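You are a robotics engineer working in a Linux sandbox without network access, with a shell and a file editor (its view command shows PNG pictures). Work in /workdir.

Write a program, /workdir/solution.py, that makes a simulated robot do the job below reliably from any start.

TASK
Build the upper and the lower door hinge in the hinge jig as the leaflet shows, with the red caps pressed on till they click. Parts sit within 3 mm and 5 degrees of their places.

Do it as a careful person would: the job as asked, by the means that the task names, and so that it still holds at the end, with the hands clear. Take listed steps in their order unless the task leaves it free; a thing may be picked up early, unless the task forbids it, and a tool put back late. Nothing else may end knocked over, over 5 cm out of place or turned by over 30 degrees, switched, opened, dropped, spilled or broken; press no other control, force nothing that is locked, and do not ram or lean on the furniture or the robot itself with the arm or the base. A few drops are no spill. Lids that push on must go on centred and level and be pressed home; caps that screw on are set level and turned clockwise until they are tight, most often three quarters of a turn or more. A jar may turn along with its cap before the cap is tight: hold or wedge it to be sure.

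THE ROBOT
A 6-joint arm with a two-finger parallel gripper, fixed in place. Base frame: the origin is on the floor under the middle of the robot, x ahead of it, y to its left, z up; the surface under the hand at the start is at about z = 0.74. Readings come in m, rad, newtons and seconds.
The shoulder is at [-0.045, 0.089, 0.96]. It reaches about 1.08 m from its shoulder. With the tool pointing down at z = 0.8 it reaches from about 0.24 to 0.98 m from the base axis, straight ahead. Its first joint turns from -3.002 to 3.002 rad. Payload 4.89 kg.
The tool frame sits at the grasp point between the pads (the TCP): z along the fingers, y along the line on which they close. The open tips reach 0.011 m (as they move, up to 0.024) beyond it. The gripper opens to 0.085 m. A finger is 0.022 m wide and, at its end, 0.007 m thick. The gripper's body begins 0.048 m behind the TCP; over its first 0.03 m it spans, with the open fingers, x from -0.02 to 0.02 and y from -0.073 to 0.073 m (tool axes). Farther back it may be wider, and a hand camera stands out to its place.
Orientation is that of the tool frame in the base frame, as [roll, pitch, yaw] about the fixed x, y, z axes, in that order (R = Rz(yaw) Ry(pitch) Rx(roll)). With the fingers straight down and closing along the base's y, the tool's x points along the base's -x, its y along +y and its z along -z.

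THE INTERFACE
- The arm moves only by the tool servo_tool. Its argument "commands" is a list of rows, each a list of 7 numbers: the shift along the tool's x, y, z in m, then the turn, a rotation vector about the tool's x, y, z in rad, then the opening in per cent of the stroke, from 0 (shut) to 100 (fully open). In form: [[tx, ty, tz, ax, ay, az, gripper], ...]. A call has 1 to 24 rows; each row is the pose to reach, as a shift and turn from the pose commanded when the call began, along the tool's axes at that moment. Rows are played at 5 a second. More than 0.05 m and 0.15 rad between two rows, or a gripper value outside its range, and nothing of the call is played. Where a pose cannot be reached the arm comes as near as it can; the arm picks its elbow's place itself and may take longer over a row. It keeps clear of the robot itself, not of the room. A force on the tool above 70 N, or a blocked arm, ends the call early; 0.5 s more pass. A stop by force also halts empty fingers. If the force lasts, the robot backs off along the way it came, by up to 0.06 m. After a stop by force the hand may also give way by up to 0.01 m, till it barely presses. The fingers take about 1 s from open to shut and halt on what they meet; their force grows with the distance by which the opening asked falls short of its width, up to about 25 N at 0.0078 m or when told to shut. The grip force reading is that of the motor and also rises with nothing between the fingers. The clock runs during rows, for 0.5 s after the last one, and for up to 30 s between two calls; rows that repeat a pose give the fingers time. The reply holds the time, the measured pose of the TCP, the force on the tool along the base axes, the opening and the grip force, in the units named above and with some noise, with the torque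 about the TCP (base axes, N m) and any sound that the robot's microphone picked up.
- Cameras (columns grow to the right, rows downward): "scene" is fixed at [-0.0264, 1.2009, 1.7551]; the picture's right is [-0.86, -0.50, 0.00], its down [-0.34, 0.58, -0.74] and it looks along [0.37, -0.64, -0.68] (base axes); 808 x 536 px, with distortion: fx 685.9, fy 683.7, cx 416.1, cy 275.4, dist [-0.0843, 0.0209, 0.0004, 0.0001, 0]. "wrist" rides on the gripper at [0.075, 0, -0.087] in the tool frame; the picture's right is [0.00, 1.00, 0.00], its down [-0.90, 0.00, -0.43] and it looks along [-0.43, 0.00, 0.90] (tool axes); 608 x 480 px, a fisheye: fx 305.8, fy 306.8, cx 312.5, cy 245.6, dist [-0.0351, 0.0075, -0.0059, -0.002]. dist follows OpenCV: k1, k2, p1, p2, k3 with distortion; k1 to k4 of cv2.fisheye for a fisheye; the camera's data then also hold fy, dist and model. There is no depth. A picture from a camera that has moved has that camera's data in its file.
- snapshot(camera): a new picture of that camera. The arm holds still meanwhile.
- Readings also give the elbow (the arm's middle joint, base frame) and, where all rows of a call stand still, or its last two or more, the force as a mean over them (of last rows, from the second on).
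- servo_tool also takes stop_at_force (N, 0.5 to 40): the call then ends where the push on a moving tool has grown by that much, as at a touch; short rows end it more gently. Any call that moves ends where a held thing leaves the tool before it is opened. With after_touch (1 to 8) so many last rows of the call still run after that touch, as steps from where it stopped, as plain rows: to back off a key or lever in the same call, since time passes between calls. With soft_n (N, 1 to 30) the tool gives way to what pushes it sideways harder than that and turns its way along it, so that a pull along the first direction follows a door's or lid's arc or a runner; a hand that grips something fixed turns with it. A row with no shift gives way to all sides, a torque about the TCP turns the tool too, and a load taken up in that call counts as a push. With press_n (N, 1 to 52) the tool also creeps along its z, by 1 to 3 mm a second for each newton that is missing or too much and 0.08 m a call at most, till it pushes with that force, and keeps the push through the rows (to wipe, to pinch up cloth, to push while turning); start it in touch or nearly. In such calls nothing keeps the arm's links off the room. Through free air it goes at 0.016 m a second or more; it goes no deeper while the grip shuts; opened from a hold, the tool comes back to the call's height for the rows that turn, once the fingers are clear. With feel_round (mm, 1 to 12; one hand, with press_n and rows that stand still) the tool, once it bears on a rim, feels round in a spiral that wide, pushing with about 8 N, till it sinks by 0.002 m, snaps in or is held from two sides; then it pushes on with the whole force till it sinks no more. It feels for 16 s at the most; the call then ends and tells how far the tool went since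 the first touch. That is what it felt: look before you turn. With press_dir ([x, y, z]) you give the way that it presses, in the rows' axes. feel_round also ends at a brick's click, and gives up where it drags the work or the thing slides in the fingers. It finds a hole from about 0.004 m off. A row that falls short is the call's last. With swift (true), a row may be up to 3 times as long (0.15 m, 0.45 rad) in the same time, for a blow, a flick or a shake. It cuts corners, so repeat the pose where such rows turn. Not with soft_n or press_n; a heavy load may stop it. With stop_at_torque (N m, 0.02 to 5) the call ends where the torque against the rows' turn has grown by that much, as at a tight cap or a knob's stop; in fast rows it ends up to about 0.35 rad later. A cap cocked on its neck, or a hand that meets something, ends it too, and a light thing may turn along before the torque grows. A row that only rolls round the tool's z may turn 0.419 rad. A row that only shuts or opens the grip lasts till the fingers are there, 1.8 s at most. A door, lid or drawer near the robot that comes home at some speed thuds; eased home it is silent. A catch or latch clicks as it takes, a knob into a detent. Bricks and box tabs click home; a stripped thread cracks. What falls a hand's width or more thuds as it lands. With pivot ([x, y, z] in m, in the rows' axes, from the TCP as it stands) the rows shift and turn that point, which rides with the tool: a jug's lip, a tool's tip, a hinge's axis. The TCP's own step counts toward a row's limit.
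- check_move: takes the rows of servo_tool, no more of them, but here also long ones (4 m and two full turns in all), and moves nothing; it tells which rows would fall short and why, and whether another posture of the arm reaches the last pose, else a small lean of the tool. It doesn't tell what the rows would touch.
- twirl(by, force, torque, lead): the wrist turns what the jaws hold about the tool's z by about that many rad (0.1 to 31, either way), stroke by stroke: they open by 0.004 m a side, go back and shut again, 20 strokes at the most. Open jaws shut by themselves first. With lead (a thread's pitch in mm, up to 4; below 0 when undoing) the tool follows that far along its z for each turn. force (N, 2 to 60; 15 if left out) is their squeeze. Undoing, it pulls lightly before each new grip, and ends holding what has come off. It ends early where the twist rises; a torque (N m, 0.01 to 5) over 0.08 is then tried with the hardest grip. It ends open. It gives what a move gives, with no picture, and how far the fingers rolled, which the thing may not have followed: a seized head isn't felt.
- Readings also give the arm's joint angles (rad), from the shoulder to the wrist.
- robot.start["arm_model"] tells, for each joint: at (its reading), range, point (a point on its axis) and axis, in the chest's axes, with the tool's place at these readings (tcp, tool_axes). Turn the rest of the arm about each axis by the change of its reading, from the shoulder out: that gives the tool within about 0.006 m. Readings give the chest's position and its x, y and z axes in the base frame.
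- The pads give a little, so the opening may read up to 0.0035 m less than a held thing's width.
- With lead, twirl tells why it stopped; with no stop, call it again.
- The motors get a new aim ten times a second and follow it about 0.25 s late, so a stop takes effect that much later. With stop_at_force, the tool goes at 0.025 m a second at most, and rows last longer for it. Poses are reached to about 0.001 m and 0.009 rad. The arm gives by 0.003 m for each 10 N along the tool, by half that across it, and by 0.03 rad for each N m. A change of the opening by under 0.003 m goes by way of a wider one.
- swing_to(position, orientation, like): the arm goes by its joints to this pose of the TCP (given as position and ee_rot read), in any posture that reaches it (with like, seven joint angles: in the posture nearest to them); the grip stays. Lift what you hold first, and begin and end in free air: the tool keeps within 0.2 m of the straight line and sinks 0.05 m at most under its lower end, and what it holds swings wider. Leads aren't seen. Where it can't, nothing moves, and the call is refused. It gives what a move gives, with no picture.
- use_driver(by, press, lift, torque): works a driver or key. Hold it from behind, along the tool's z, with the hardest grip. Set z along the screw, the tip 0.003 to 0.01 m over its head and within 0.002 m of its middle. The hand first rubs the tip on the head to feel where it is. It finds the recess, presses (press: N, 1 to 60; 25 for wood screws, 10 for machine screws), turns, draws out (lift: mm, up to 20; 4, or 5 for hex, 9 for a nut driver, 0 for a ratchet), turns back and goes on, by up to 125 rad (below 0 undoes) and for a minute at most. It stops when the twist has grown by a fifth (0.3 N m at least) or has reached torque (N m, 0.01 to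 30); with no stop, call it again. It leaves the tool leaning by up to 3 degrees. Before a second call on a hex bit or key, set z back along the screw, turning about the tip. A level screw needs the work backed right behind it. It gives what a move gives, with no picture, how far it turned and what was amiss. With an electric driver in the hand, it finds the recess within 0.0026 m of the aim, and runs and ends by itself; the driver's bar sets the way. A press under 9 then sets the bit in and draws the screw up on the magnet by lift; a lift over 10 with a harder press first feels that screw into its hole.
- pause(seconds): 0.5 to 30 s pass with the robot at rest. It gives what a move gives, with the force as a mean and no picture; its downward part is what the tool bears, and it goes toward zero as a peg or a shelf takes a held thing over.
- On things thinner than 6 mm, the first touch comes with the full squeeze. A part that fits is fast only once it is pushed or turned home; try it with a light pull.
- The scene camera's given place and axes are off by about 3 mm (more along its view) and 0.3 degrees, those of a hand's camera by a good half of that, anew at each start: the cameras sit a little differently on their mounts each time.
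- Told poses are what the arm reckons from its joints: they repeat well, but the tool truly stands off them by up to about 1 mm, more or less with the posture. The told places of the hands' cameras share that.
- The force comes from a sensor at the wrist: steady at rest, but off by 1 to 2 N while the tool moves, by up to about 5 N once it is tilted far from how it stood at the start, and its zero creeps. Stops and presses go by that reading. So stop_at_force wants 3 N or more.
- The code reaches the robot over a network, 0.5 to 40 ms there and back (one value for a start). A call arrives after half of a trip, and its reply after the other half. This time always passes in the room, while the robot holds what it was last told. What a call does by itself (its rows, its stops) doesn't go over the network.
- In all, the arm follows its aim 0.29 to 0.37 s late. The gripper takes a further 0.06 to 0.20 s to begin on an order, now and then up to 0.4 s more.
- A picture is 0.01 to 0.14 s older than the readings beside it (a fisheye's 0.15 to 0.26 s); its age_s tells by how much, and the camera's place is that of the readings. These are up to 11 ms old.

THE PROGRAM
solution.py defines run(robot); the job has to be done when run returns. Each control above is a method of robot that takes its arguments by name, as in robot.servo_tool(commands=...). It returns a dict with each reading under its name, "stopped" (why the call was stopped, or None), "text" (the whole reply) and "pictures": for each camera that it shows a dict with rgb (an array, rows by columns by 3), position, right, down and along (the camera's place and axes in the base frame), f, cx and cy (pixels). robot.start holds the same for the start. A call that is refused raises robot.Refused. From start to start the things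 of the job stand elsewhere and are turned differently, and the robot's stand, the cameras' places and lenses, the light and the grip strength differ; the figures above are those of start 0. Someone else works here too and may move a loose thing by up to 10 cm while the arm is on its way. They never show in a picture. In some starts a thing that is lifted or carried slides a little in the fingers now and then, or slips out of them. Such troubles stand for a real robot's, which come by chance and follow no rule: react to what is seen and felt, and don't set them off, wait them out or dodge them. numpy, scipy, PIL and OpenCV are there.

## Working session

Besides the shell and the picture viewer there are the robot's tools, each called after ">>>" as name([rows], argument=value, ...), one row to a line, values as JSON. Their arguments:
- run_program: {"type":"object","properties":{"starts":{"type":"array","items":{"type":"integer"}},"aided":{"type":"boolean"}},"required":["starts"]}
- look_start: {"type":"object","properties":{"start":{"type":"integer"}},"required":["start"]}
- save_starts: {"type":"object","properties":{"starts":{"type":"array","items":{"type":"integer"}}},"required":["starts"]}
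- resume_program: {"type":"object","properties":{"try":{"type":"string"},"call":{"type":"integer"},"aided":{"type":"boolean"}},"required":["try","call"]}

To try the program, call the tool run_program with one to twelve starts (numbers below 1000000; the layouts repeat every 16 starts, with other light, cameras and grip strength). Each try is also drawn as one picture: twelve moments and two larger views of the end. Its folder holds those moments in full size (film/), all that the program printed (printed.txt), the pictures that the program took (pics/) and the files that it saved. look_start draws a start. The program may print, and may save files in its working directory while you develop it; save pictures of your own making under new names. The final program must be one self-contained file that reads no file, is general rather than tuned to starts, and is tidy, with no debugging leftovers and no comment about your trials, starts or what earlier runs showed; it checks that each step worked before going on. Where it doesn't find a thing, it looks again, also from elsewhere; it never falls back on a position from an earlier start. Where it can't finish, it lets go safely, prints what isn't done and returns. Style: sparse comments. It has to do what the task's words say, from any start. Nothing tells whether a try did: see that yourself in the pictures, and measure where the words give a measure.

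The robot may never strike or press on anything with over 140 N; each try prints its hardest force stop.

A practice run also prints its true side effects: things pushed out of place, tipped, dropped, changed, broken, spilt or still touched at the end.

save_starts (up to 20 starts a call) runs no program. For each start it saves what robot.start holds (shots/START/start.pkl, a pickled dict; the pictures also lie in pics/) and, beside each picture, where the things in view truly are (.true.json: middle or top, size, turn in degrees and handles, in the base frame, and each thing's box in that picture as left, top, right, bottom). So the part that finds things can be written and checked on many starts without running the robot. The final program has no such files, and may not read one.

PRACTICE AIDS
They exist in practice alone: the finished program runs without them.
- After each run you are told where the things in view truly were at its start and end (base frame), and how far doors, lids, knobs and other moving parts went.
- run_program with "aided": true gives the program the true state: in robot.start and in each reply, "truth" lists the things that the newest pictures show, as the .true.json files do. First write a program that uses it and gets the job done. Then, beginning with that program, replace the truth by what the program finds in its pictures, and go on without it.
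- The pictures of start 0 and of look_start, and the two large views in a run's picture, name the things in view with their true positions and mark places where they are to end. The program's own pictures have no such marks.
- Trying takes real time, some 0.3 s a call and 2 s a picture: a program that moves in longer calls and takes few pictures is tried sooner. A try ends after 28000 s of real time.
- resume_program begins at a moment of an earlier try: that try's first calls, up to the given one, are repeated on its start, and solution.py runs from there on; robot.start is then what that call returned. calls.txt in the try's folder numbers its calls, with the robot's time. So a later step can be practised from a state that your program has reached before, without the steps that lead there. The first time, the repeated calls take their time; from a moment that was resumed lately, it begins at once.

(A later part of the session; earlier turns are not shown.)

```bash
cd /workdir/dev; cat src/g_plan.py
```

```text
# ---------------------------------------------------------------- keeping clear

CARRY_HEIGHT = 0.105
MOST_LEAN = np.radians(61)
DETOURS = ((0, 0), (0.02, 0), (0, 0.06), (0.04, 0), (0.04, 0.08), (0.04, 0.16), (0.1, 0.08), (0.1, 0.25), (0.2, 0.1))
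CAMERA_PARTS = (Box(52, 102, -24, 24, -125, -70), Box(30, 95, -16, 16, -150, -110), Box(-68, -30, -22, 22, -160, -100))


@functools.lru_cache(None)
def hand_cloud(millimetres):
    """Balls (tool frame) that outline the hand at an opening: x, y, z and radius."""
    points = [bar_points(link, 4 if link[3] == 11 else 8 if link[3] < 20 else 13) for link in hand_links(millimetres * MM)]
    points += [edge[0] for box in CAMERA_PARTS for edge in box.edges(8 * MM)] + [box.hull for box in CAMERA_PARTS]
    points = np.vstack(points)
    wrist = [(0, 0, z, 0.045) for z in np.arange(-0.15, -0.29, -0.03)]
    return np.vstack([np.column_stack([points, np.zeros(len(points))]), wrist])


def body_cloud(tool, opening, load=None):
    """The balls of hand, arm and load (base frame); None where the arm does not reach."""
    joints = skeleton(tool)
    if joints is None:
        return None
    hand = hand_cloud(round(opening / MM))
    if load is not None:
        points = load.pose(load.shape.points[::5])
        hand = np.vstack([hand, np.column_stack([points, np.zeros(len(points))])])
    links = np.vstack([np.linspace(a, b, n) for a, b, n in zip(joints, joints[1:], (10, 4, 4))])
    return np.vstack([np.column_stack([tool(hand[:, :3]), hand[:, 3]]), np.column_stack([links, np.full(len(links), 0.065)])])


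def underside(tool, opening, load=None):
    """The height of the lowest point of hand and load, allowing for a hinge half that swings down."""
    cloud, sag = body_cloud(tool, opening, load), 0.015 * (load is not None and load.kind not in ROUND)
    return tool.p[2] - 0.06 if cloud is None else (cloud[:, 2] - cloud[:, 3]).min() - sag


def clearance(cloud, things, beyond=0.03):
    """The least distance between the balls and the things, or beyond if that is less."""
    for shape, pose in things:
        local = (cloud[:, :3] - pose.p) @ pose.R
        near = np.maximum(shape.low - local, local - shape.high).max(1) - cloud[:, 3] < beyond
        if near.any():
            beyond = min(beyond, (shape.distance(local[near]) - cloud[near, 3]).min())
    return beyond


def shy_things(world, without=None):
    """What the hand should give room. It may come close to the firm things."""
    things = [(ROOM, world.jig)] + [(part.shape, part.pose) for part in world.loose if part is not without]
    if world.board is not None:
        things += [(PEGS, world.board)]
    if world.leaflet is not None:
        things += [(LEAFLET_BULK, world.leaflet @ LEAFLET_SLOPE)]
    return things


def room_for(world, tool, opening, load=None, enough=0.012):
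    """How far hand, arm and load keep from everything; below 0 also where the arm does not reach."""
    cloud = body_cloud(tool, opening, load)
    if cloud is None:
        return -1
    return min((cloud[:, 2] - cloud[:, 3]).min() - world.bench, clearance(cloud, world.firm_things() + shy_things(world), enough))


def route(world, start, end, opening, load=None, height=CARRY_HEIGHT):
    """Poses that lead up, over and down to the end by the first way that keeps well clear, else by the least tight one."""
    if norm(end.p - start.p) < (0.05 if load else 0.16):
        if all(room_for(world, pose, opening, load) > 0.006 for pose in spaced(start, end, 0.02, 0.1, True)[:-1]):
            return spaced(start, end, 0.04, 0.135, True)
    best, least = None, np.inf
    for aside, (extra, pull) in itertools.product((0, 0.12, -0.12), DETOURS):
        corners = [pose.raised(max(0, world.bench + height + extra - underside(pose, opening, load))) for pose in (start, end)]
        if pull or aside:
            a, b = (posture(corner) + (aside, 0, 0, 0, 0, 0) for corner in corners)
            a[1] = b[1] = max(min(a[1], b[1]) - pull, 0.38)
            corners[1:1] = pose_at(a), pose_at(b)
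        over = [pose for a, b in zip(corners, corners[1:]) for pose in spaced(a, b, 0.045, 0.135, True)]
        tightness = 0 if skeleton(over[-1]) is not None else np.inf
        for pose in over[:-1]:
            if tightness < least:
                room = room_for(world, pose, opening, load)
                tightness += ramp(room, 0.012, 0.002) if room > MM else np.inf
        if tightness < least:
            up = spaced(start, corners[0], 0.04, 0.135, False) + corners[:1] if corners[0].p[2] > start.p[2] + MM else []
            down = corners[-1:] + spaced(corners[-1], end, 0.04, 0.135, False) if corners[-1].p[2] > end.p[2] + MM else []
            best, least = up + over + down, tightness
        if not least:
            break
    return best


def porch(world, start, end, opening, load, height):
    """A free pose beside the jig by way of which a load passes over as little of the work as may be, or None."""
    def exposure(pose):
        legs = [np.linspace(a(load.middle), b(load.middle), 25) for a, b in ((start, pose), (pose, end))]
        beside = [FITTINGS.distance(world.jig.inv()(leg) * (1, 1, 0) + Z * MM) - load.shape.radius for leg in legs]
        return sum(norm(leg[-1] - leg[0]) * (1 + 5 * ramp(room, 0.035, 0.01).mean()) for leg, room in zip(legs, beside))

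    low = end.raised(world.bench + height - underside(end, opening, load))
    poses = [low.moved(way * distance) for way in Tube.spokes(16) for distance in (0.09, 0.12, 0.15)]
    for pose in sorted((pose for pose in poses if world.off_jig(pose(load.middle)) > 0.01), key=exposure)[:12]:
        if all(room_for(world, pose.raised(up), opening, load) >= 0.012 for up in (0, 0.04, 0.08)):
            return pose
    return None


def viewpoint(world, target, offset, yaw):
    """A free tool pose, turned as nearly as may be to the yaw, that has the target at an offset in its frame."""
    outward = np.cross((target - BASE_AXIS) * (1, 1, 0), Z)
    options = itertools.product((0, 0.25, 0.5, 0.75), np.radians(np.arange(-180, 180, 20)), (0, 0.05, 0.1))
    for lean, swing, back in sorted(options, key=lambda option: 3 * option[0] + abs(option[1]) / 2 + 10 * option[2]):
        R = turn(outward / norm(outward) * lean) @ looking_down(yaw + swing)
        tool = Pose(target - R @ (np.array(offset) + Z * back), R)
        if room_for(world, tool, STROKE, enough=0.02) >= 0.02:
            return tool
    return None


# ---------------------------------------------------------------- grasps

def holds(kind):
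    """Where pads can bear: closing direction, width, the ends of the line they bear on, and a cost (mm, part frame)."""
    if kind in ROUND:
        length = round(SHAPES[kind].high[2] / MM)
        by_the_ends = [(Z, length, np.array([-6, y, length / 2]), np.array([6, y, length / 2]), 1 + abs(y) / 20) for y in (0, -7, 7)]
        return {'pin': [(Y, 10, Z * z, Z * (z + 22), (48 - z) / 60) for z in (48, 36, 24, 12)] + by_the_ends,
                'bush': [(Y, 14, Z * 5.5, Z * 16, 0), (Y, 24, Z * 0, Z * 4, 0)] + by_the_ends,
                'washer': [(Y, 26, Z * 0, Z * 4, 0)], 'cap': [(Y, 22, Z * 2.5, Z * 13, 0)] + by_the_ends}[kind]
    _, arm, plate = SHAPES[kind].solids
    half, length, height = round(plate.hi[0] / MM), (plate.lo[1] + plate.hi[1]) / 2 / MM, round(plate.hi[2] / MM)
    at, behind, ridge = Y * length, Y * (length + 4), Z * arm.hi[2] / MM
    balanced = [(X, 14, Y * 33 + ridge - Z * 8, Y * 33 + ridge + Z * 2, -0.3)] if kind.startswith('long') else []
    return (balanced + [(X, 2 * half, behind + Z * 18, behind + Z * height, 0), (X, 2 * half, at + Z * 2, at + Z * 24, 0.3),
                        (Y, 8, at + ridge + Z * 4, at + Z * height, 0.7), (Z, height, at + (-11, 0, height / 2), at + (11, 0, height / 2), 0.5)]
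            + [(Y, 8, at + (x, 0, 8), at + (x, 0, height - 8), 0.9) for x in (4 - half, half - 4)])


class Grasp:
    """How the tool stands in the part's frame while it holds the part at a point."""

    def __init__(self, tool, width, point, cost):
        self.tool, self.width, self.point, self.cost = tool, width, point, cost


def pad_place(kind, R, width, line, floors):
    """Where the TCP lets the pads cover most of a line, clear of floors and other faces. On round parts they reach past it."""
    shape, (past, margin) = SHAPES[kind], (2.3 * MM, 0.55 * MM) if kind in ROUND else (0, 2.4 * MM)
    tip = tip_reach(width)
    middle = line.mean(0)
    places = middle - lattice((0, -4, 4, -7, 7), [0], tip / MM - np.arange(-2, 13, 0.5)) @ R.T
    face = np.vstack([lattice(np.linspace(-11, 11, 7), [side * ((width / 2 + margin) / MM + 0.15)], tip / MM - np.array([0, 3, 7, 12, 20, 30]))
                      for side in (-1, 1)])
    corners = lattice([-11, 11], np.array([-1, 1]) * (width / MM / 2 + 11), [tip / MM]) @ R.T
    for up, level in floors:
        places = places[places @ up + (corners @ up).min() > level + 0.9 * MM]
    for lift in [Z * 0] + [up @ R * (1, 0, 1) * height for up, _ in floors for height in (0.01, 0.022) if kind not in ROUND]:
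        places = places[shape.distance(places[:, None] + (face + lift) @ R.T).min(1, initial=1) > margin]
    if not len(places):
        return None, 0
    length = norm(line[-1] - line[0])
    aside = np.cross(R[:, 1], line[-1] - line[0]) * past / length
    inside = np.array([(line + side - places[:, None]) @ R for side in (aside, -aside)])
    covered = ((abs(inside[..., 0]) < 9 * MM + past) & (inside[..., 2] < tip)).all(0).mean(1) * length
    best = np.argmax(covered - 0.1 * abs((middle - places) @ R[:, 0]) + 0.01 * (places @ R[:, 2]))
    return places[best], covered[best]


@functools.lru_cache(None)
def grasps(kind, rest, next_rest, ledge, hollow=0):
    """The grasps, cheapest first, that take a part from one way of resting, over a hollow, to another, beside a ledge."""
    found = []
    floors = [(pose.R[2], height - pose.p[2]) for pose, height in ((lie(kind, rest), -hollow), (lie(kind, next_rest), ledge))]
    for (closing, width, a, b, cost), sign in itertools.product(holds(kind), (1, -1)):
        if max(abs(closing @ up) for up, _ in floors) > (0.4 if rest in RESTS[kind] else 0.62) or sign < 0 and Part(kind, rest, ORIGIN).spins:
            continue
        down = np.cross(closing, np.cross(closing, floors[0][0]))
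        for lean in np.radians(np.arange(-60, 61, 7.5)):
            ahead = turn(closing * lean) @ down / norm(down)
            leans = np.arccos(np.clip([-ahead @ up for up, _ in floors], -1, 1))
            if leans.max() > MOST_LEAN:
                continue
            R = np.column_stack([np.cross(sign * closing, ahead), sign * closing, ahead])
            line = np.linspace(a, b, 21) * MM
            place, covered = pad_place(kind, R, width * MM, line, floors)
            if covered > 2.4 * MM:
                weak = 1 - min(covered, 0.01) / 0.01
                found.append(Grasp(Pose(place, R), width * MM, line.mean(0), cost + 0.7 * weak + leans.sum() * (0.3 + leans.max()) + 0.2 * bool(lean)))
    return sorted(found, key=lambda grasp: grasp.cost)


def headroom(part, grasp, tool):
    """How far the tool has to rise from a grasp for its fingertips to be over the part."""
    tips = tool(lattice([-11, 11], [0], [tip_reach(grasp.width) / MM]))[:, 2].min()
    return max(part.pose(part.shape.hull)[:, 2].max() - tips, 0)


class Stance:
    """A tool pose for a grasp, with the opening of the fingers while they come or go."""

    def __init__(self, part, tool, opening, cost):
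        self.part, self.tool, self.opening, self.cost = part, tool, opening, cost


def in_reach(tool):
    return skeleton(tool) is not None and skeleton(tool.raised(CARRY_HEIGHT + 0.02)) is not None


def best_stance(world, choices, grasp, price=None, without=None, bound=np.inf):
    """Among some poses of a part, each with its cost, the one at which the grasp is cheapest and has most room."""
    def cost_of(part):
        tool = part.pose @ grasp.tool
        failures = sum(norm(tool.p - old.p) < 0.012 and (abs(np.diag(tool.R.T @ old.R)) > 0.95).all() for old in world.shunned)
        return choices[part] + 1.5 * failures + (price(tool) if price else 0)

    firm, shy, best = world.firm_things(), shy_things(world, without), None
    for cost, part in sorted(((cost_of(part), part) for part in choices), key=lambda option: option[0]):
        tool = part.pose @ grasp.tool
        if cost >= bound:
            break
        for spare, tight in ((0.014, 0), (0.009, 0.15), (0.005, 0.5)) if in_reach(tool) else ():
            opening = min(grasp.width + spare, STROKE)
            clouds = [body_cloud(tool, grasp.width + MM), body_cloud(tool, opening)]
            swept = np.vstack(clouds + [clouds[1] + (0, 0, h, 0) for h in (0.01, 0.022, 0.04, 0.07)])
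            if (swept[:, 2] - swept[:, 3]).min() < world.bench + 0.5 * MM:
                continue
            room = clearance(swept, shy, 0.012)
            total = cost + tight + ramp(room, 0.012, 0.002) ** 2
            close = firm + [(part.shape, part.pose)]
            if room < 1.5 * MM or total >= bound or clearance(swept, close, 0.002) < 0.3 * MM:
                continue
            grazing = 1.0 * any(clearance(swept[len(clouds[0]):] + (*way, 0), close, MM) < 0 for way in Tube.spokes(4) * 1.8 * MM)
            if total + grazing < bound:
                best, bound = Stance(part, tool, opening, total + grazing), total + grazing
            if room >= 0.012 and not grazing:
                break
    return best


def turns_of(part, always=False):
    """The part at each turn about the vertical that makes no difference to it, at no cost."""
    angles = np.radians(np.arange(0, 360, 15)) if part.spins or always else [0]
    return {part.at(part.pose.turned(Z * angle, part.middle)): 0 for angle in angles}


def tipped(targets, rest):
    """Set-downs that are over a quarter turn from a way of resting, tipped back a little: the part drops the rest of the way."""
    tips = {}
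    for part, cost in targets.items():
        start, end = (-lie(part.kind, way).R[2] for way in (rest, part.rest))
        angle = np.arccos(np.clip(start @ end, -1, 1))
        if 1.72 < angle < 2.1:
            short = angle - (1.25 if (part.kind, part.rest) == ('bush', UPRIGHT) else 1.62)
            back = turn(np.cross(end, start) / norm(np.cross(end, start)) * short)
            part = Part(part.kind, tuple(back @ end), part.pose @ Pose(R=back.T)).set_on(part.bottom)
        tips[part] = cost
    return tips


class Plan:
    def __init__(self, grasp, pick, place, into_jig):
        self.grasp, self.pick, self.place, self.into_jig = grasp, pick, place, into_jig
        self.cost = grasp.cost + pick.cost + place.cost


def plan_move(world, part, targets, ledge, into_jig, bound):
    """The cheapest way to take a part to one of some target poses."""
    front, best, picks = looking_down(world.front), None, turns_of(part)
    hollow = 0.004 * (part.bottom > world.floor(part.middle) + 0.005)
    for grasp in grasps(part.kind, part.rest, next(iter(targets)).rest, ledge, hollow):
        if grasp.cost + min(targets.values()) >= bound:
            break
        if not best_stance(world, picks, grasp, without=part, bound=bound - grasp.cost):
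            continue
        place = best_stance(world, targets, grasp, lambda tool: 0.1 * norm(rotvec(tool.R @ front.T)), part, bound - grasp.cost)
        pick = place and best_stance(world, picks, grasp, lambda tool: 0.06 * abs(posture(tool) - posture(place.tool))[5],
                                     part, bound - grasp.cost - place.cost)
        if pick:
            best = Plan(grasp, pick, place, into_jig)
            bound = best.cost
    return best


def free_spot(world):
    """A place on the bench, in easy reach, with as much room round it as there is."""
    spots = world.jig(lattice(np.arange(-400, 450, 25), np.arange(-260, 100, 25), [0]))
    others = [world.jig(JIG.points[::20])] + [other.middle[None] for other in world.loose]
    others += [] if world.board is None else [world.board(BOARD.points)]
    room = norm(spots[:, None, :2] - np.vstack(others)[:, :2]).min(1)
    x, y, _ = spots[np.argmax(np.minimum(room, 0.14) - 0.3 * np.maximum(abs(norm((spots - BASE_AXIS)[:, :2]) - 0.56) - 0.08, 0)
                              - 0.02 * norm(spots - world.jig.p))]
    return Pose((x, y, world.bench))


def set_downs(world, goal, ledge):
    """For one, two and three further moves: the ways to lay a part on a free spot, with the cost from there to its goal."""
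    spot, onward = free_spot(world), [turns_of(goal)]
    lies = {rest: list(turns_of(laid(goal.kind, rest, spot), True)) for rest in RESTS[goal.kind] if rest != ON_RIM}
    for moves in range(3):
        costs = {rest: {} for rest in lies}
        for rest, targets in itertools.product(lies, onward):
            targets = tipped(targets, rest) if moves else targets
            for grasp in grasps(goal.kind, rest, next(iter(targets)).rest, 0 if moves else ledge):
                if len(costs[rest]) > 15 and grasp.cost + min(targets.values()) + 0.7 > np.median(list(costs[rest].values())):
                    break
                reached = [in_reach(part.pose @ grasp.tool) for part in lies[rest]]
                easy = list(itertools.compress(lies[rest], np.roll(reached, 1) & reached & np.roll(reached, -1)))
                pick = easy and best_stance(world, dict.fromkeys(easy[::6], 0), grasp)
                place = pick and best_stance(world, targets, grasp)
                for part in easy if place else ():
                    costs[rest][part] = min(costs[rest].get(part, np.inf), Plan(grasp, pick, place, False).cost + 0.7)
        onward = [targets for targets in costs.values() if targets]
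        yield onward


def plan_transfer(world, part, goal, ledge, due=True):
    """The next move of a part: into the jig, or, where that is awkward or not yet due, to a free spot to take it anew."""
    best = plan_move(world, part, turns_of(goal), ledge, True, np.inf) if due and not part.leans else None
    if best and best.cost < 1.2:
        return best
    others = copy.copy(world)
    others.loose = [other for other in world.loose if other is not part]
    for ways in set_downs(others, goal, ledge):
        for targets in sorted(ways, key=lambda targets: min(targets.values())):
            best = plan_move(world, part, tipped(targets, part.rest), 0, False, best.cost if best else np.inf) or best
        if best and best.pick.cost < 1:
            break
    return best


def plan_push(world, part):
    """Two poses between which the shut fingertips push a part to where it has more room, or None."""
    things, points = world.firm_things() + shy_things(world, part), part.pose(part.shape.points[::3])
    room = lambda shift: np.min([shape.distance(pose.inv()(points + shift)) for shape, pose in things], 0)
    ways = [way for way in Tube.spokes(16) if all(room(way * t).min() > min(room(0).min(), 0) - MM for t in (0.006, 0.015, 0.03))]
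    for way in sorted(ways, key=lambda way: -np.minimum(room(way * 0.03), 0.04).mean()):
        heading = np.arctan2(way[1], way[0])
        for height, quarter in itertools.product(np.arange(part.bottom + 0.003, points[:, 2].max() - 0.004, 0.003), (1, 3, 0, 2)):
            over = Pose((*part.middle[:2], height + tip_reach(0)), looking_down(heading + quarter * np.pi / 2))
            if not in_reach(over):
                continue
            cloud = body_cloud(over, 0)
            swept = lambda back: np.vstack([cloud + (*(Z * up - way * back), 0) for up in (0, 0.01, 0.025, 0.05)])
            back = next((back for back in np.arange(0.008, 0.09, 0.004) if clearance(swept(back), [(part.shape, part.pose)]) > 0.003), 0)
            if back > 0.008 and all(clearance(swept(back - t), things, 0.003) > 0.002 for t in np.linspace(0, 0.03, 5)):
                return over.moved(-way * back), over.moved(way * (0.03 - back))
    return None
```

```bash
cd /workdir/dev; sed -n 1,290p src/h_job.py
```

```text
# ---------------------------------------------------------------- the job

# The leaflet's steps: part, which way up, turn, height of its seat over the jig, and how far the fingers stay over that.
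LEAFLET_STEPS = (('pin', UPRIGHT, 0, 0, 0), ('bracket', UPRIGHT, 0, 5.6, 0), ('bush', UPRIGHT, 0, 25.6, 0),
                 ('leaf', UPRIGHT, -np.pi / 2, 29.6, 0), ('bush', INVERTED, 0, 43.6, 12),
                 ('washer', UPRIGHT, 0, 59.6, -2), ('cap', UPRIGHT, 0, 64.5, 0))
PIN_TIP, RING_HEIGHT = 74 * MM, 4 * MM
SHANK = Shape(*SHAPES['pin'].solids[1:])
SURVEY = ((-0.33, -0.14), (-0.33, 0.15), (0.0, 0.17), (0.33, 0.15), (0.33, -0.14), (0.0, -0.17))
SURVEY_STYLES = ((1, 0, 0.29), (0.6, -1.2, 0.25), (1.4, 1.2, 0.25), (1.15, 2.4, 0.22))
MOST_TRIES = 14


class Step:
    """A part's place in the jig. Perched is the part, with a view of it, while it is on its pin but not on its seat."""

    def __init__(self, name, goal, ledge, entry):
        self.name, self.goal, self.ledge, self.entry = name, goal, ledge, entry
        self.tries, self.trouble, self.perched = 0, None, None


def steps_for(jig):
    for name, rest, yaw, seat, ledge in LEAFLET_STEPS:
        for (x, _), size, hinge in zip(STATIONS, ('short', 'long'), ('upper', 'lower')):
            kind = name if name in ROUND else f'{size} {name}'
            pose = jig @ flat(x * MM, 0, seat * MM, yaw) @ Pose(lie(kind, rest).p * Z, lie(kind, rest).R)
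            yield Step(f"{'top ' * (rest == INVERTED)}{name} of the {hinge} hinge", Part(kind, rest, pose), ledge * MM,
                       RING_HEIGHT if name == 'pin' else PIN_TIP - seat * MM)


class Trouble(Exception):
    """A step went wrong; it may be tried again."""


def tool_yaw(tool):
    return np.arctan2(-tool.R[0, 1], tool.R[1, 1])


def seen_at(distance, angle, aside):
    """The point of the tool frame at a distance from the camera, some way towards the fingers and aside."""
    return MOUNT.p + distance * turn((-aside, -angle, 0)) @ Z


def slanting(views, part):
    return [view for view in views if norm((view.pose.p - part.middle)[:2]) > 0.22 * (view.pose.p - part.middle)[2]]


def find_in_jig(views, world, step, highest=0.0):
    """A step's part as the views show it, on its seat or up to a height over it; None if they do not show it there."""
    goal, best, most = step.goal, None, 0.53
    # An empty ring looks like a pin's head, so a pin is told by its shank, seen from aside.
    shape, views = (SHANK, slanting(views, goal)) if goal.kind == 'pin' else (goal.shape, views)
    screens = [thing for thing in world.screens(goal.middle) if thing[1] is not goal.pose]
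    for height in np.arange(0, highest + MM, 0.004) if views else ():
        spread = np.array([0.5 * MM, 0.5 * MM, 0.0015, 0.015, 0.015, 0.02]) * (3 if height else 1)
        pose, share, _ = refine(views, shape, goal.pose.raised(height), spread, (5, 4, 3, 2)[not height:], screens)
        if goal.kind in ('bush', 'washer', 'cap'):
            share *= 0.35 + 0.65 * np.mean([colour_support(view, goal.at(pose), BY_HUE) for view in views])
        if share - 0.05 * bool(height) > most and pose.p[2] > goal.pose.p[2] - 0.003:
            best, most = goal.at(pose), share - 0.05 * bool(height)
    return best


def is_seated(part, goal):
    return part is not None and norm(part.pose.p - goal.pose.p) < 0.0028 and norm(rotvec(part.pose.R @ goal.pose.R.T)) < 0.08


class Builder:
    def __init__(self, robot):
        self.robot, self.arm = robot, Arm(robot)
        self.mount, self.tint = MOUNT, None
        self.world = self.load = self.as_gripped = self.grasp = None
        self.steps, self.surveys = [], 0

    # ------------------------------------------------------------ moving and looking

    def picture(self, camera='wrist'):
        picture = self.robot.snapshot(camera=camera)['pictures'][camera]
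        return View(picture, self.arm.pose, self.arm.gap, self.mount, self.tint) if camera == 'wrist' else View(picture)

    def carry_height(self):
        """Loads are carried low: just clear of the tallest part that is still to be fitted."""
        if self.load is None or self.world.off_jig(self.arm.aim.p) < 0.02:
            return CARRY_HEIGHT
        return min(CARRY_HEIGHT, 0.035 + max([0.016] + [step.goal.shape.high[2] for step in self.left_to_do()[1:]]))

    def travel(self, target, opening=None):
        world, start, height = self.world, self.arm.aim, self.carry_height()
        hand = self.arm.gap if opening is None else opening, self.load
        onto_jig = self.load is not None and world.off_jig(target.p) < 0.02 < world.off_jig(start.p)
        stop = porch(world, start, target, *hand, height) if onto_jig else None
        legs = stop and [route(world, start, stop, *hand, height), route(world, stop, target, *hand)]
        path = legs[0] + legs[1] if legs and all(legs) else route(world, start, target, *hand, CARRY_HEIGHT if onto_jig else height)
        if path is None:
            raise Trouble('there is no clear way for the arm')
        self.arm.follow(path, opening, rest=2)
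        self.confirm_load()
        if self.arm.stopped or norm(self.arm.pose.p - target.p) > 0.01:
            raise Trouble('the arm was held up on its way')

    def rise(self):
        height = self.world.bench + self.carry_height() - underside(self.arm.aim, self.arm.gap, self.load)
        if height > MM:
            first = self.arm.aim.raised(min(height, 0.012))
            self.arm.follow([first] + spaced(first, self.arm.aim.raised(height), 0.03, 0.1, False), rest=2)

    def look_at(self, target, distance, angle, yaws, aside=0.0):
        """Views of a point with the tool at about these yaws, as far as the arm gets there."""
        base, views = posture(self.arm.aim)[0], []
        for yaw in sorted(yaws, key=lambda yaw: wrap(yaw - base), reverse=bool(wrap(tool_yaw(self.arm.aim) - base) > 0)):
            tool = viewpoint(self.world, target, seen_at(distance, angle, aside), yaw)
            if tool is not None:
                with contextlib.suppress(Trouble):
                    self.travel(tool, STROKE)
                    views.append(self.picture())
        self.world.views = (self.world.views + views)[-12:]
        return views

    def look_at_jig(self, spin=0.0):
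        return self.look_at(self.world.jig((0.015, 0.015, 0.03)), 0.21, 0.15, self.world.front + spin + np.array([-1.2, 1.2]))

    # ------------------------------------------------------------ finding things

    def locate_jig(self):
        """Finds the jig from afar; where the arm hides it, the arm draws back and looks from other sides."""
        start, arm = self.robot.start['pictures'], self.arm
        scene, wrist = View(start['scene']), View(start['wrist'], arm.pose, arm.gap)
        self.tint = wrist.tint
        for spin in (0, 1.5, -1.5, 2.8, None):
            jig, quality = max((find_jig([view]) for view in (scene, wrist)), key=lambda found: found[1])
            if quality > 0.38:
                return jig, scene
            if spin is not None:
                base = posture(arm.aim)[0]
                arm.follow(spaced(arm.aim, pose_at([base, 0.42, 1.2, -0.3, 0, spin]), 0.045, 0.135, True), STROKE, rest=2)
                scene, wrist = self.picture('scene'), self.picture()
        raise Trouble('the jig is not to be seen')

    def get_bearings(self):
        """Measures the jig, and the wrist camera's seat with it, from four sides."""
        jig, scene = self.locate_jig()
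        world = self.world = World(jig)
        self.find_fixtures([scene])
        for attempt in range(3):
            views = self.look_at(world.jig((0.025, 0.01, 0.015)), 0.17, 0.3, world.front + attempt + np.arange(4) * np.pi / 2)
            jig, quality = find_jig(views)
            world.jig = jig if quality > 0.4 else world.jig
            jig, mount, quality = calibrate(views, world.jig)
            if quality > 0.6:
                world.jig, world.views, self.mount = jig, [], mount
                return
        raise Trouble('the jig could not be measured')

    def find_fixtures(self, views):
        world = self.world
        board, quality = find_board(views, world.jig)
        if quality > 0.25:
            world.board = board
        if world.board is not None:
            world.board, _, _ = refine(views, BOARD, world.board, (0.005, 0.005, 1e-4, 1e-4, 1e-4, 0.03), (8, 6, 4, 3, 2),
                                       world.screens(world.jig.p))
        leaflet, quality = find_leaflet(views, world.jig)
        if quality > 0.25:
            world.leaflet = leaflet

    def survey(self):
        """Looks over the whole bench, each time from somewhat different places."""
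        world, views = self.world, []
        spread, spin, distance = SURVEY_STYLES[self.surveys % len(SURVEY_STYLES)]
        self.surveys += 1
        for x, y in SURVEY:
            views += self.look_at(world.jig((spread * x, spread * y, -JIG_THICKNESS)), distance, 0.12, [world.front + spin])
        self.find_fixtures(views)
        for view in views:
            self.notice(view)

    def notice(self, view, near=None, within=np.inf):
        """Brings the list of loose parts up to date with a view; returns those that it saw."""
        world = self.world
        found, known, figure = find_parts(view, world, near, within), world.free_area(view), world.figure(view)
        for old in list(world.loose):
            twins = [new for new in found if collide(new, old) or norm((new.middle - old.middle)[:2]) < 0.015]
            distance = norm(old.middle - view.pose.p)
            in_view = distance < SIGHT and view.within(view.project(old.pose(old.shape.hull)), known).mean() > 0.8
            searched = (near is None or norm((old.middle - near)[:2]) < within) and distance < 1.15 * old.doubt
            if in_view and searched and not twins:
                again = settle_on_edges([view], world, old)
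                twins = [again] if again.outline > 0.62 else []
                found += twins
            if twins and old.doubt < 0.8 * min(new.doubt for new in twins) and old.quality > 0.62:
                found = [new for new in found if new not in twins]
            elif twins or in_view and (figure[view.silhouette(old.shape, old.pose) > 0].mean() < 0.12 or searched and old.quality < 0.7):
                world.loose.remove(old)
        world.loose += found
        return found

    def look_round(self, place):
        """Takes stock of the parts about a place."""
        place = place * (1, 1, 0) + Z * self.world.bench
        for view in self.look_at(place, 0.25, 0.1, tool_yaw(self.arm.aim) + np.array([0, 2.2])):
            self.notice(view, place, 0.22)

    def candidates(self, goal, choosy):
        """The loose parts that would do for a goal, the most promising first."""
        perched = [step.perched[0] for step in self.steps if step.perched]
        parts = [part for part in self.world.loose if part.kind == goal.kind and part not in perched
                 and not (choosy and part.kind == 'bush' and part.spins and part.rest != goal.rest and part.kind not in self.world.astray)]
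        return sorted(parts, key=lambda part: 0.3 * (part.rest != goal.rest) + 0.3 * (part.spins and part.rest != goal.rest)
                      - min(part.quality, 0.7) + 0.1 * norm((part.middle - self.arm.pose.p)[:2]) - (self.world.off_jig(part.middle) < 0)
                      + 0.25 * sum(norm(tool.p - part.middle) < 0.06 for tool in self.world.shunned))

    def suspects(self, goal):
        """The parts seen only from afar that may have been taken for something else."""
        kinds = [part.kind for part in self.world.loose + self.world.built]
        return [part for part in self.world.loose if (part.kind in ROUND) == (goal.kind in ROUND) and part.doubt > 0.24
                and (part.quality < 0.62 or part.fallen or kinds.count(part.kind) > sum(s.goal.kind == part.kind for s in self.steps))]

    def seek(self, step):
        """A part for a step, as seen just now from close by, and that view."""
        world, goal, surveys = self.world, step.goal, 0
        for attempt in range(12):
            parts = self.candidates(goal, not surveys) or self.suspects(goal)
            if not parts and surveys == 2:
                break
            if not parts:
                if surveys:
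                    world.astray.add(goal.kind)
                self.survey()
                surveys += 1
                continue
            part = parts[0]
            plan = part.kind == goal.kind and not part.fallen and plan_move(world, part, turns_of(goal), step.ledge, True, np.inf)
            yaw = tool_yaw(plan.pick.tool if plan else self.arm.aim) + 0.9 * (attempt // 2 + step.tries // 3)
            views = self.look_at(part.middle, 0.2, 0.05, [yaw], 0.35 * (-1) ** (attempt + step.tries))
            part.doubt = np.inf
            found = self.notice(views[0], part.middle, 0.15) if views else []
            world.loose = [other for other in world.loose if other is not part]
            for new in self.candidates(goal, not surveys):
                if new in found and norm((new.middle - part.middle)[:2]) < 0.04 and new.doubt < 0.26 + 0.05 * attempt:
                    return new, views[0]
            if part.kind == goal.kind and not any(new.kind == goal.kind and norm(new.middle - part.middle) < 0.12 for new in found):
                self.look_round(part.middle)
        step.tries += 3
        raise Trouble('it is nowhere to be seen')

    # ------------------------------------------------------------ handling

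    def take(self, part, plan, view):
        """Hovers over the part, makes sure that it is still there, and grips it."""
        arm, world, grasp, pick = self.arm, self.world, plan.grasp, plan.pick
        height = max(headroom(part, grasp, pick.tool) + 0.016, 0.035)
        world.shunned.append(pick.tool)
        self.travel(pick.tool.raised(height), pick.opening)
        close = self.picture()
        now = settle_on_edges([close], world, pick.part, 0.7)
        if now.outline < min(0.45, 0.7 * part.outline) or norm(now.middle - part.middle) > 0.003:
            raise Trouble('it is no longer where it was')
        now = settle_on_edges([view, close], world, now, 0.6)
        tool = now.pose @ grasp.tool
        arm.move(tool.raised(height - 0.008))
        arm.move(tool, stop_at_force=6)
        if arm.pose.p[2] > tool.p[2] + 0.002:
            world.astray.add(part.kind)
            raise Trouble('the fingers met something')
        arm.settle(tool, Z * 0.02, 0.9 * MM)
        off = (arm.pose.inv() @ now.pose)(grasp.point) - grasp.tool.inv()(grasp.point)
        arm.grip(0)
        if not -0.0036 < arm.gap - grasp.width < 0.0016:
            arm.grip(pick.opening)
            world.astray.add(part.kind)
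            raise Trouble('the fingers did not close on it as they should')
        world.shunned.pop()
        world.loose.remove(part)
        self.load = self.as_gripped = plan.place.part.at(grasp.tool.inv().moved(off * (1, 0, 1)))
        self.grasp = grasp
        self.rise()
        self.confirm_load()

    def confirm_load(self):
        if self.load is not None and (self.arm.gap < self.grasp.width - 0.004 or 'left the tool' in (self.arm.stopped or '')):
            self.world.astray.add(self.load.kind)
            self.load = None
            raise Trouble('it slipped from the fingers')

    def measure_load(self, margin):
        """Looks whether the part has slid or swung between the pads; such a reading has to fit better by a margin."""
        view, load = self.picture(), self.as_gripped
        point, camera, down = load.pose(self.grasp.point), self.mount.inv(), -Z @ view.tool.R * (1, 0, 1)
```

```bash
cd /workdir/dev; sed -n 291,540p src/h_job.py
```

```text
        held = lambda x: load.pose.turned(Y * x[2], point).moved(np.cross(Y, down) * x[0] + down * x[1])
        sight = Sight(view, load.shape, lambda x: camera @ held(x), [(pads(view.gap), view.tool)], view.beside_links)
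        x = adjust([sight], (0.3 * MM, 0.3 * MM, 0.005), (3, 2))
        plain = best = sight.support(x)[0]
        swings = [(0, 0), *itertools.product((-0.2, -0.1, 0.1, 0.2), [0] if load.kind in ROUND else [0, -0.02, 0.02])]
        for slide, (swing, lever) in itertools.product((0, 0.003, 0.006, 0.009), swings):
            spread = 0.15 * MM + abs(swing * lever) / 3, 0.004, 0.1 + abs(swing) / 2
            trial = adjust([sight], spread, (5, 3, 2), (swing * lever, slide, swing))
            share = sight.support(trial)[0]
            if share > max(best, plain + margin) and (abs(trial[1]) > 0.0028 or abs(trial[2]) > 0.08):
                x, best = trial, share
        self.load = load.at(held(x))
        self.load.quality = best

    def aim_load(self, target, entry, margin=0.12):
        """Brings the load over its target; returns the tool's pose at the seat."""
        self.travel((target.pose @ self.load.pose.inv()).raised(entry + 0.016))
        self.measure_load(margin)
        seat = target.pose @ self.load.pose.inv()
        if skeleton(seat) is None:
            raise Trouble('it has swung too far in the fingers')
        self.arm.move(seat.raised(entry + 0.003))
        self.arm.settle(seat.raised(entry + 0.003), self.load.pose.p, 0.7 * MM)
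        self.confirm_load()
        return seat

    def lower(self, seat, entry):
        """Lowers the load by touch, slowly where it may catch; tells how far short of the seat it stopped."""
        arm = self.arm
        heights, height = [], arm.aim.p[2] - seat.p[2]
        while height > -0.005:
            height -= 0.002 if height > entry - 0.004 or height < 0.018 else 0.005
            heights.append(arm.aim.raised(seat.p[2] + height - arm.aim.p[2]))
        if heights:
            arm.follow(heights, stop_at_force=5)
        self.confirm_load()
        return arm.pose.p[2] - seat.p[2]

    def let_go(self, opening):
        self.arm.grip(opening)
        self.load = None
        self.rise()

    def set_down(self, place):
        self.lower(self.aim_load(place.part, 0.003), 0.003)
        self.let_go(place.opening)
        self.world.loose.append(Part(place.part.kind, place.part.rest, place.part.pose, 0.7, 0.3))

    def insert(self, step, place):
        """Puts the load on its seat in the jig; tells whether it was felt to get there."""
        arm, entry = self.arm, step.entry
        tolerance = 0.0022 if step.goal.kind == 'pin' else 0.004
        arm.clicked = False
        for margin in (0.12, 0.04, 1):
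            seat = self.aim_load(place.part, entry, margin)
            short = self.lower(seat, entry)
            for _ in range(3):
                if short < tolerance or arm.clicked:
                    break
                arm.follow([arm.aim], rest=2, press_n=9, feel_round=3, press_dir=list(map(float, -Z @ arm.aim.R)))
                self.confirm_load()
                before, short = short, self.lower(seat, entry)
                if short > before - 0.001:
                    break
            if short < max(entry - 0.005, tolerance) or arm.clicked:
                break
            arm.shift(Z * 0.015)
        else:
            self.world.shunned.append(place.tool)
            raise Trouble('it does not go on')
        if step.goal.kind == 'cap':
            self.press(15)
        self.let_go(place.opening)
        return arm.clicked if step.goal.kind == 'cap' else abs(short) < tolerance

    def press(self, force):
        """Pushes down, a little at a time, till the cap clicks or the force is reached."""
        arm, pushed = self.arm, 0
        while not arm.clicked and arm.force[2] < force and pushed < force / 1500:
            pushed += 0.003
            arm.shift(-Z * 0.003, rest=2)
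        if arm.force[2] > 4:
            arm.shift(Z * min(pushed, arm.force[2] / 2500))

    def press_cap(self, cap, goal):
        """Presses on a cap's top with the shut fingertips; tells whether it clicked or would go no further."""
        arm = self.arm
        top = Pose(goal.pose(Z * (goal.shape.high[2] + tip_reach(0))), looking_down(self.world.front))
        self.travel(top.raised(cap.pose.p[2] - goal.pose.p[2] + 0.02), 0)
        arm.move(top.raised(-0.003), step=0.003, stop_at_force=5)
        arm.clicked = False
        self.press(45)
        home = arm.clicked or abs(arm.pose.p[2] - top.p[2]) < 0.0015
        self.rise()
        return home

    def free_hand(self):
        """Takes the hand up, and sets down what it still holds."""
        self.rise()
        self.confirm_load()
        if self.load is not None:
            spot = laid(self.load.kind, self.load.rest, free_spot(self.world))
            place = best_stance(self.world, turns_of(spot, True), self.grasp, lambda tool: norm(rotvec(tool.R @ self.arm.aim.R.T)))
            if place is None:
                raise Trouble('there is no place to set it down')
            self.set_down(place)

    # ------------------------------------------------------------ the steps

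    def work_on(self, step):
        """Takes a part into the jig or, if it lies awkwardly, one move nearer to that. Strays are first taken off the jig."""
        world, perched, step.perched = self.world, step.perched, None
        strays = {part.kind for part in world.loose if world.off_jig(part.middle) < 0 and not perched} - {step.goal.kind}
        job = next((later for later in self.left_to_do() if later.goal.kind in strays and step.tries < 6), step)
        part, view = perched or self.seek(job)
        plan = plan_transfer(world, part, job.goal, job.ledge, job is step)
        if (plan is None or plan.pick.cost > 3) and self.make_room(part):
            return
        if plan is None:
            world.shunned.append(part.pose)
            raise Trouble('the hand cannot get at it')
        self.take(part, plan, view)
        if not plan.into_jig:
            return self.set_down(plan.place)
        felt = self.insert(step, plan.place)
        if felt and is_seated(find_in_jig([self.picture()], world, step), step.goal):
            world.built.append(step.goal)
        else:
            self.inspect(step, felt)

    def make_room(self, part):
        """Where the hand cannot get at a part, takes a neighbour away or pushes the part clear; tells whether it did."""
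        world, arm = self.world, self.arm
        for other in sorted(world.loose, key=lambda other: norm(other.middle - part.middle))[1:4]:
            targets = turns_of(laid(other.kind, other.rest, free_spot(world)), True)
            close = norm(other.middle - part.middle) < other.shape.radius + part.shape.radius + 0.025
            plan = close and plan_move(world, other, targets, 0, False, np.inf)
            if plan:
                self.take(other, plan, world.views[-1])
                self.set_down(plan.place)
                return True
        push = plan_push(world, part)
        if push:
            self.travel(push[0].raised(0.05), 0)
            if arm.move(push[0], stop_at_force=5):
                arm.move(push[1], stop_at_force=5)
                arm.shift((push[0].p - push[1].p) / 8)
            self.rise()
            world.astray.add(part.kind)
            world.views = []
            world.loose.remove(part)
            self.look_round(part.middle)
        return bool(push)

    def inspect(self, step, felt=False):
        """Looks at the jig: do bare pins still stand, is the step's part on its pin, and what lies about there?"""
        world, views = self.world, self.look_at_jig(0.4 * (step.tries % 3 - 1))
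        for pin, bracket in zip(self.steps[:2], self.steps[2:4]):
            bare = pin.goal in world.built and bracket.goal not in world.built
            if bare and slanting(views, pin.goal) and not find_in_jig(views, world, pin):
                if bracket is not step or not find_in_jig(views, world, step, step.entry):
                    world.built.remove(pin.goal)
                    world.astray.add('pin')
        part = find_in_jig(views, world, step, step.entry)
        if part and step.goal.kind == 'cap' and not felt:
            done = self.press_cap(part, step.goal)
        else:
            done = is_seated(part, step.goal) or felt and part is None and step.goal.kind != 'pin'
        if done:
            world.built.append(step.goal)
            return
        world.astray.add(step.goal.kind)
        for view in views:
            self.notice(view, world.jig((0.03, 0.02, 0)), 0.22)
        if part:
            world.loose = [other for other in world.loose if not collide(other, part)] + [part]
            step.perched, step.trouble = (part, views[-1]), 'it does not go down to its seat'

    def recover(self, step):
        """After a mishap: frees the hand and looks at what has happened."""
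        world, place = self.world, self.arm.pose.p
        self.free_hand()
        world.views, world.loose = [], [part for part in world.loose if not part.leans or norm(part.middle - place) > 0.15]
        if step.goal.kind in world.astray and (world.off_jig(place) < 0.1 or step.tries > 3):
            self.inspect(step)
        if step.goal not in world.built and not step.perched:
            self.look_round(place)

    def check_hinges(self):
        """The steps whose parts are not seen in their places, of those that can be seen at the end."""
        steps = [step for step in self.steps if step.goal.kind not in ('pin', 'bush', 'washer')]
        for spin in (0, 0.7, -0.7):
            views = self.look_at_jig(spin) if steps else []
            steps = [step for step in steps if not is_seated(find_in_jig(views, self.world, step), step.goal)]
        return steps

    def left_to_do(self):
        return [step for step in self.steps if step.goal not in self.world.built]

    def build(self):
        self.get_bearings()
        world, self.steps = self.world, list(steps_for(self.world.jig))
        self.survey()
        while self.left_to_do():
            step = self.left_to_do()[0]
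            step.tries += 1
            if step.tries > MOST_TRIES:
                raise Trouble(f'at the {step.name}, {step.trouble or "it does not get there"}')
            try:
                self.work_on(step)
            except (Trouble, self.robot.Refused) as trouble:
                step.trouble = trouble
                for _ in range(3):
                    with contextlib.suppress(Trouble, self.robot.Refused):
                        self.recover(step)
                        break
                if self.load is not None:
                    raise
            if step.goal in world.built:
                in_order = [part.kind for part in world.loose if not part.leans and world.off_jig(part.middle) > 0.03]
                needed = [later.goal.kind for later in self.left_to_do()]
                world.astray = {kind for kind in world.astray if in_order.count(kind) < needed.count(kind)}

    def withdraw(self):
        """Lets go of what the hand may still hold, on the first thing below it, and takes the hand clear."""
        if self.load is not None:
            self.arm.shift(-Z * 0.15, step=0.01, stop_at_force=5)
            self.let_go(self.grasp.width + 0.014)
        if self.world is not None:
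            self.rise()
            if skeleton(self.arm.aim.raised(0.06)) is not None:
                self.arm.shift(Z * 0.06)


def run(robot):
    builder = Builder(robot)
    try:
        builder.build()
        unseen = ', '.join(step.name for step in builder.check_hinges())
        print(f'All parts are fitted, but these are not seen in their places: {unseen}.' if unseen else 'Both hinges are built.')
    except (Trouble, robot.Refused) as trouble:
        left = ', '.join(step.name for step in builder.left_to_do()) if builder.steps else 'both hinges'
        print(f'Stopped: {trouble}. Not done: {left}.')
    finally:
        builder.withdraw()
```

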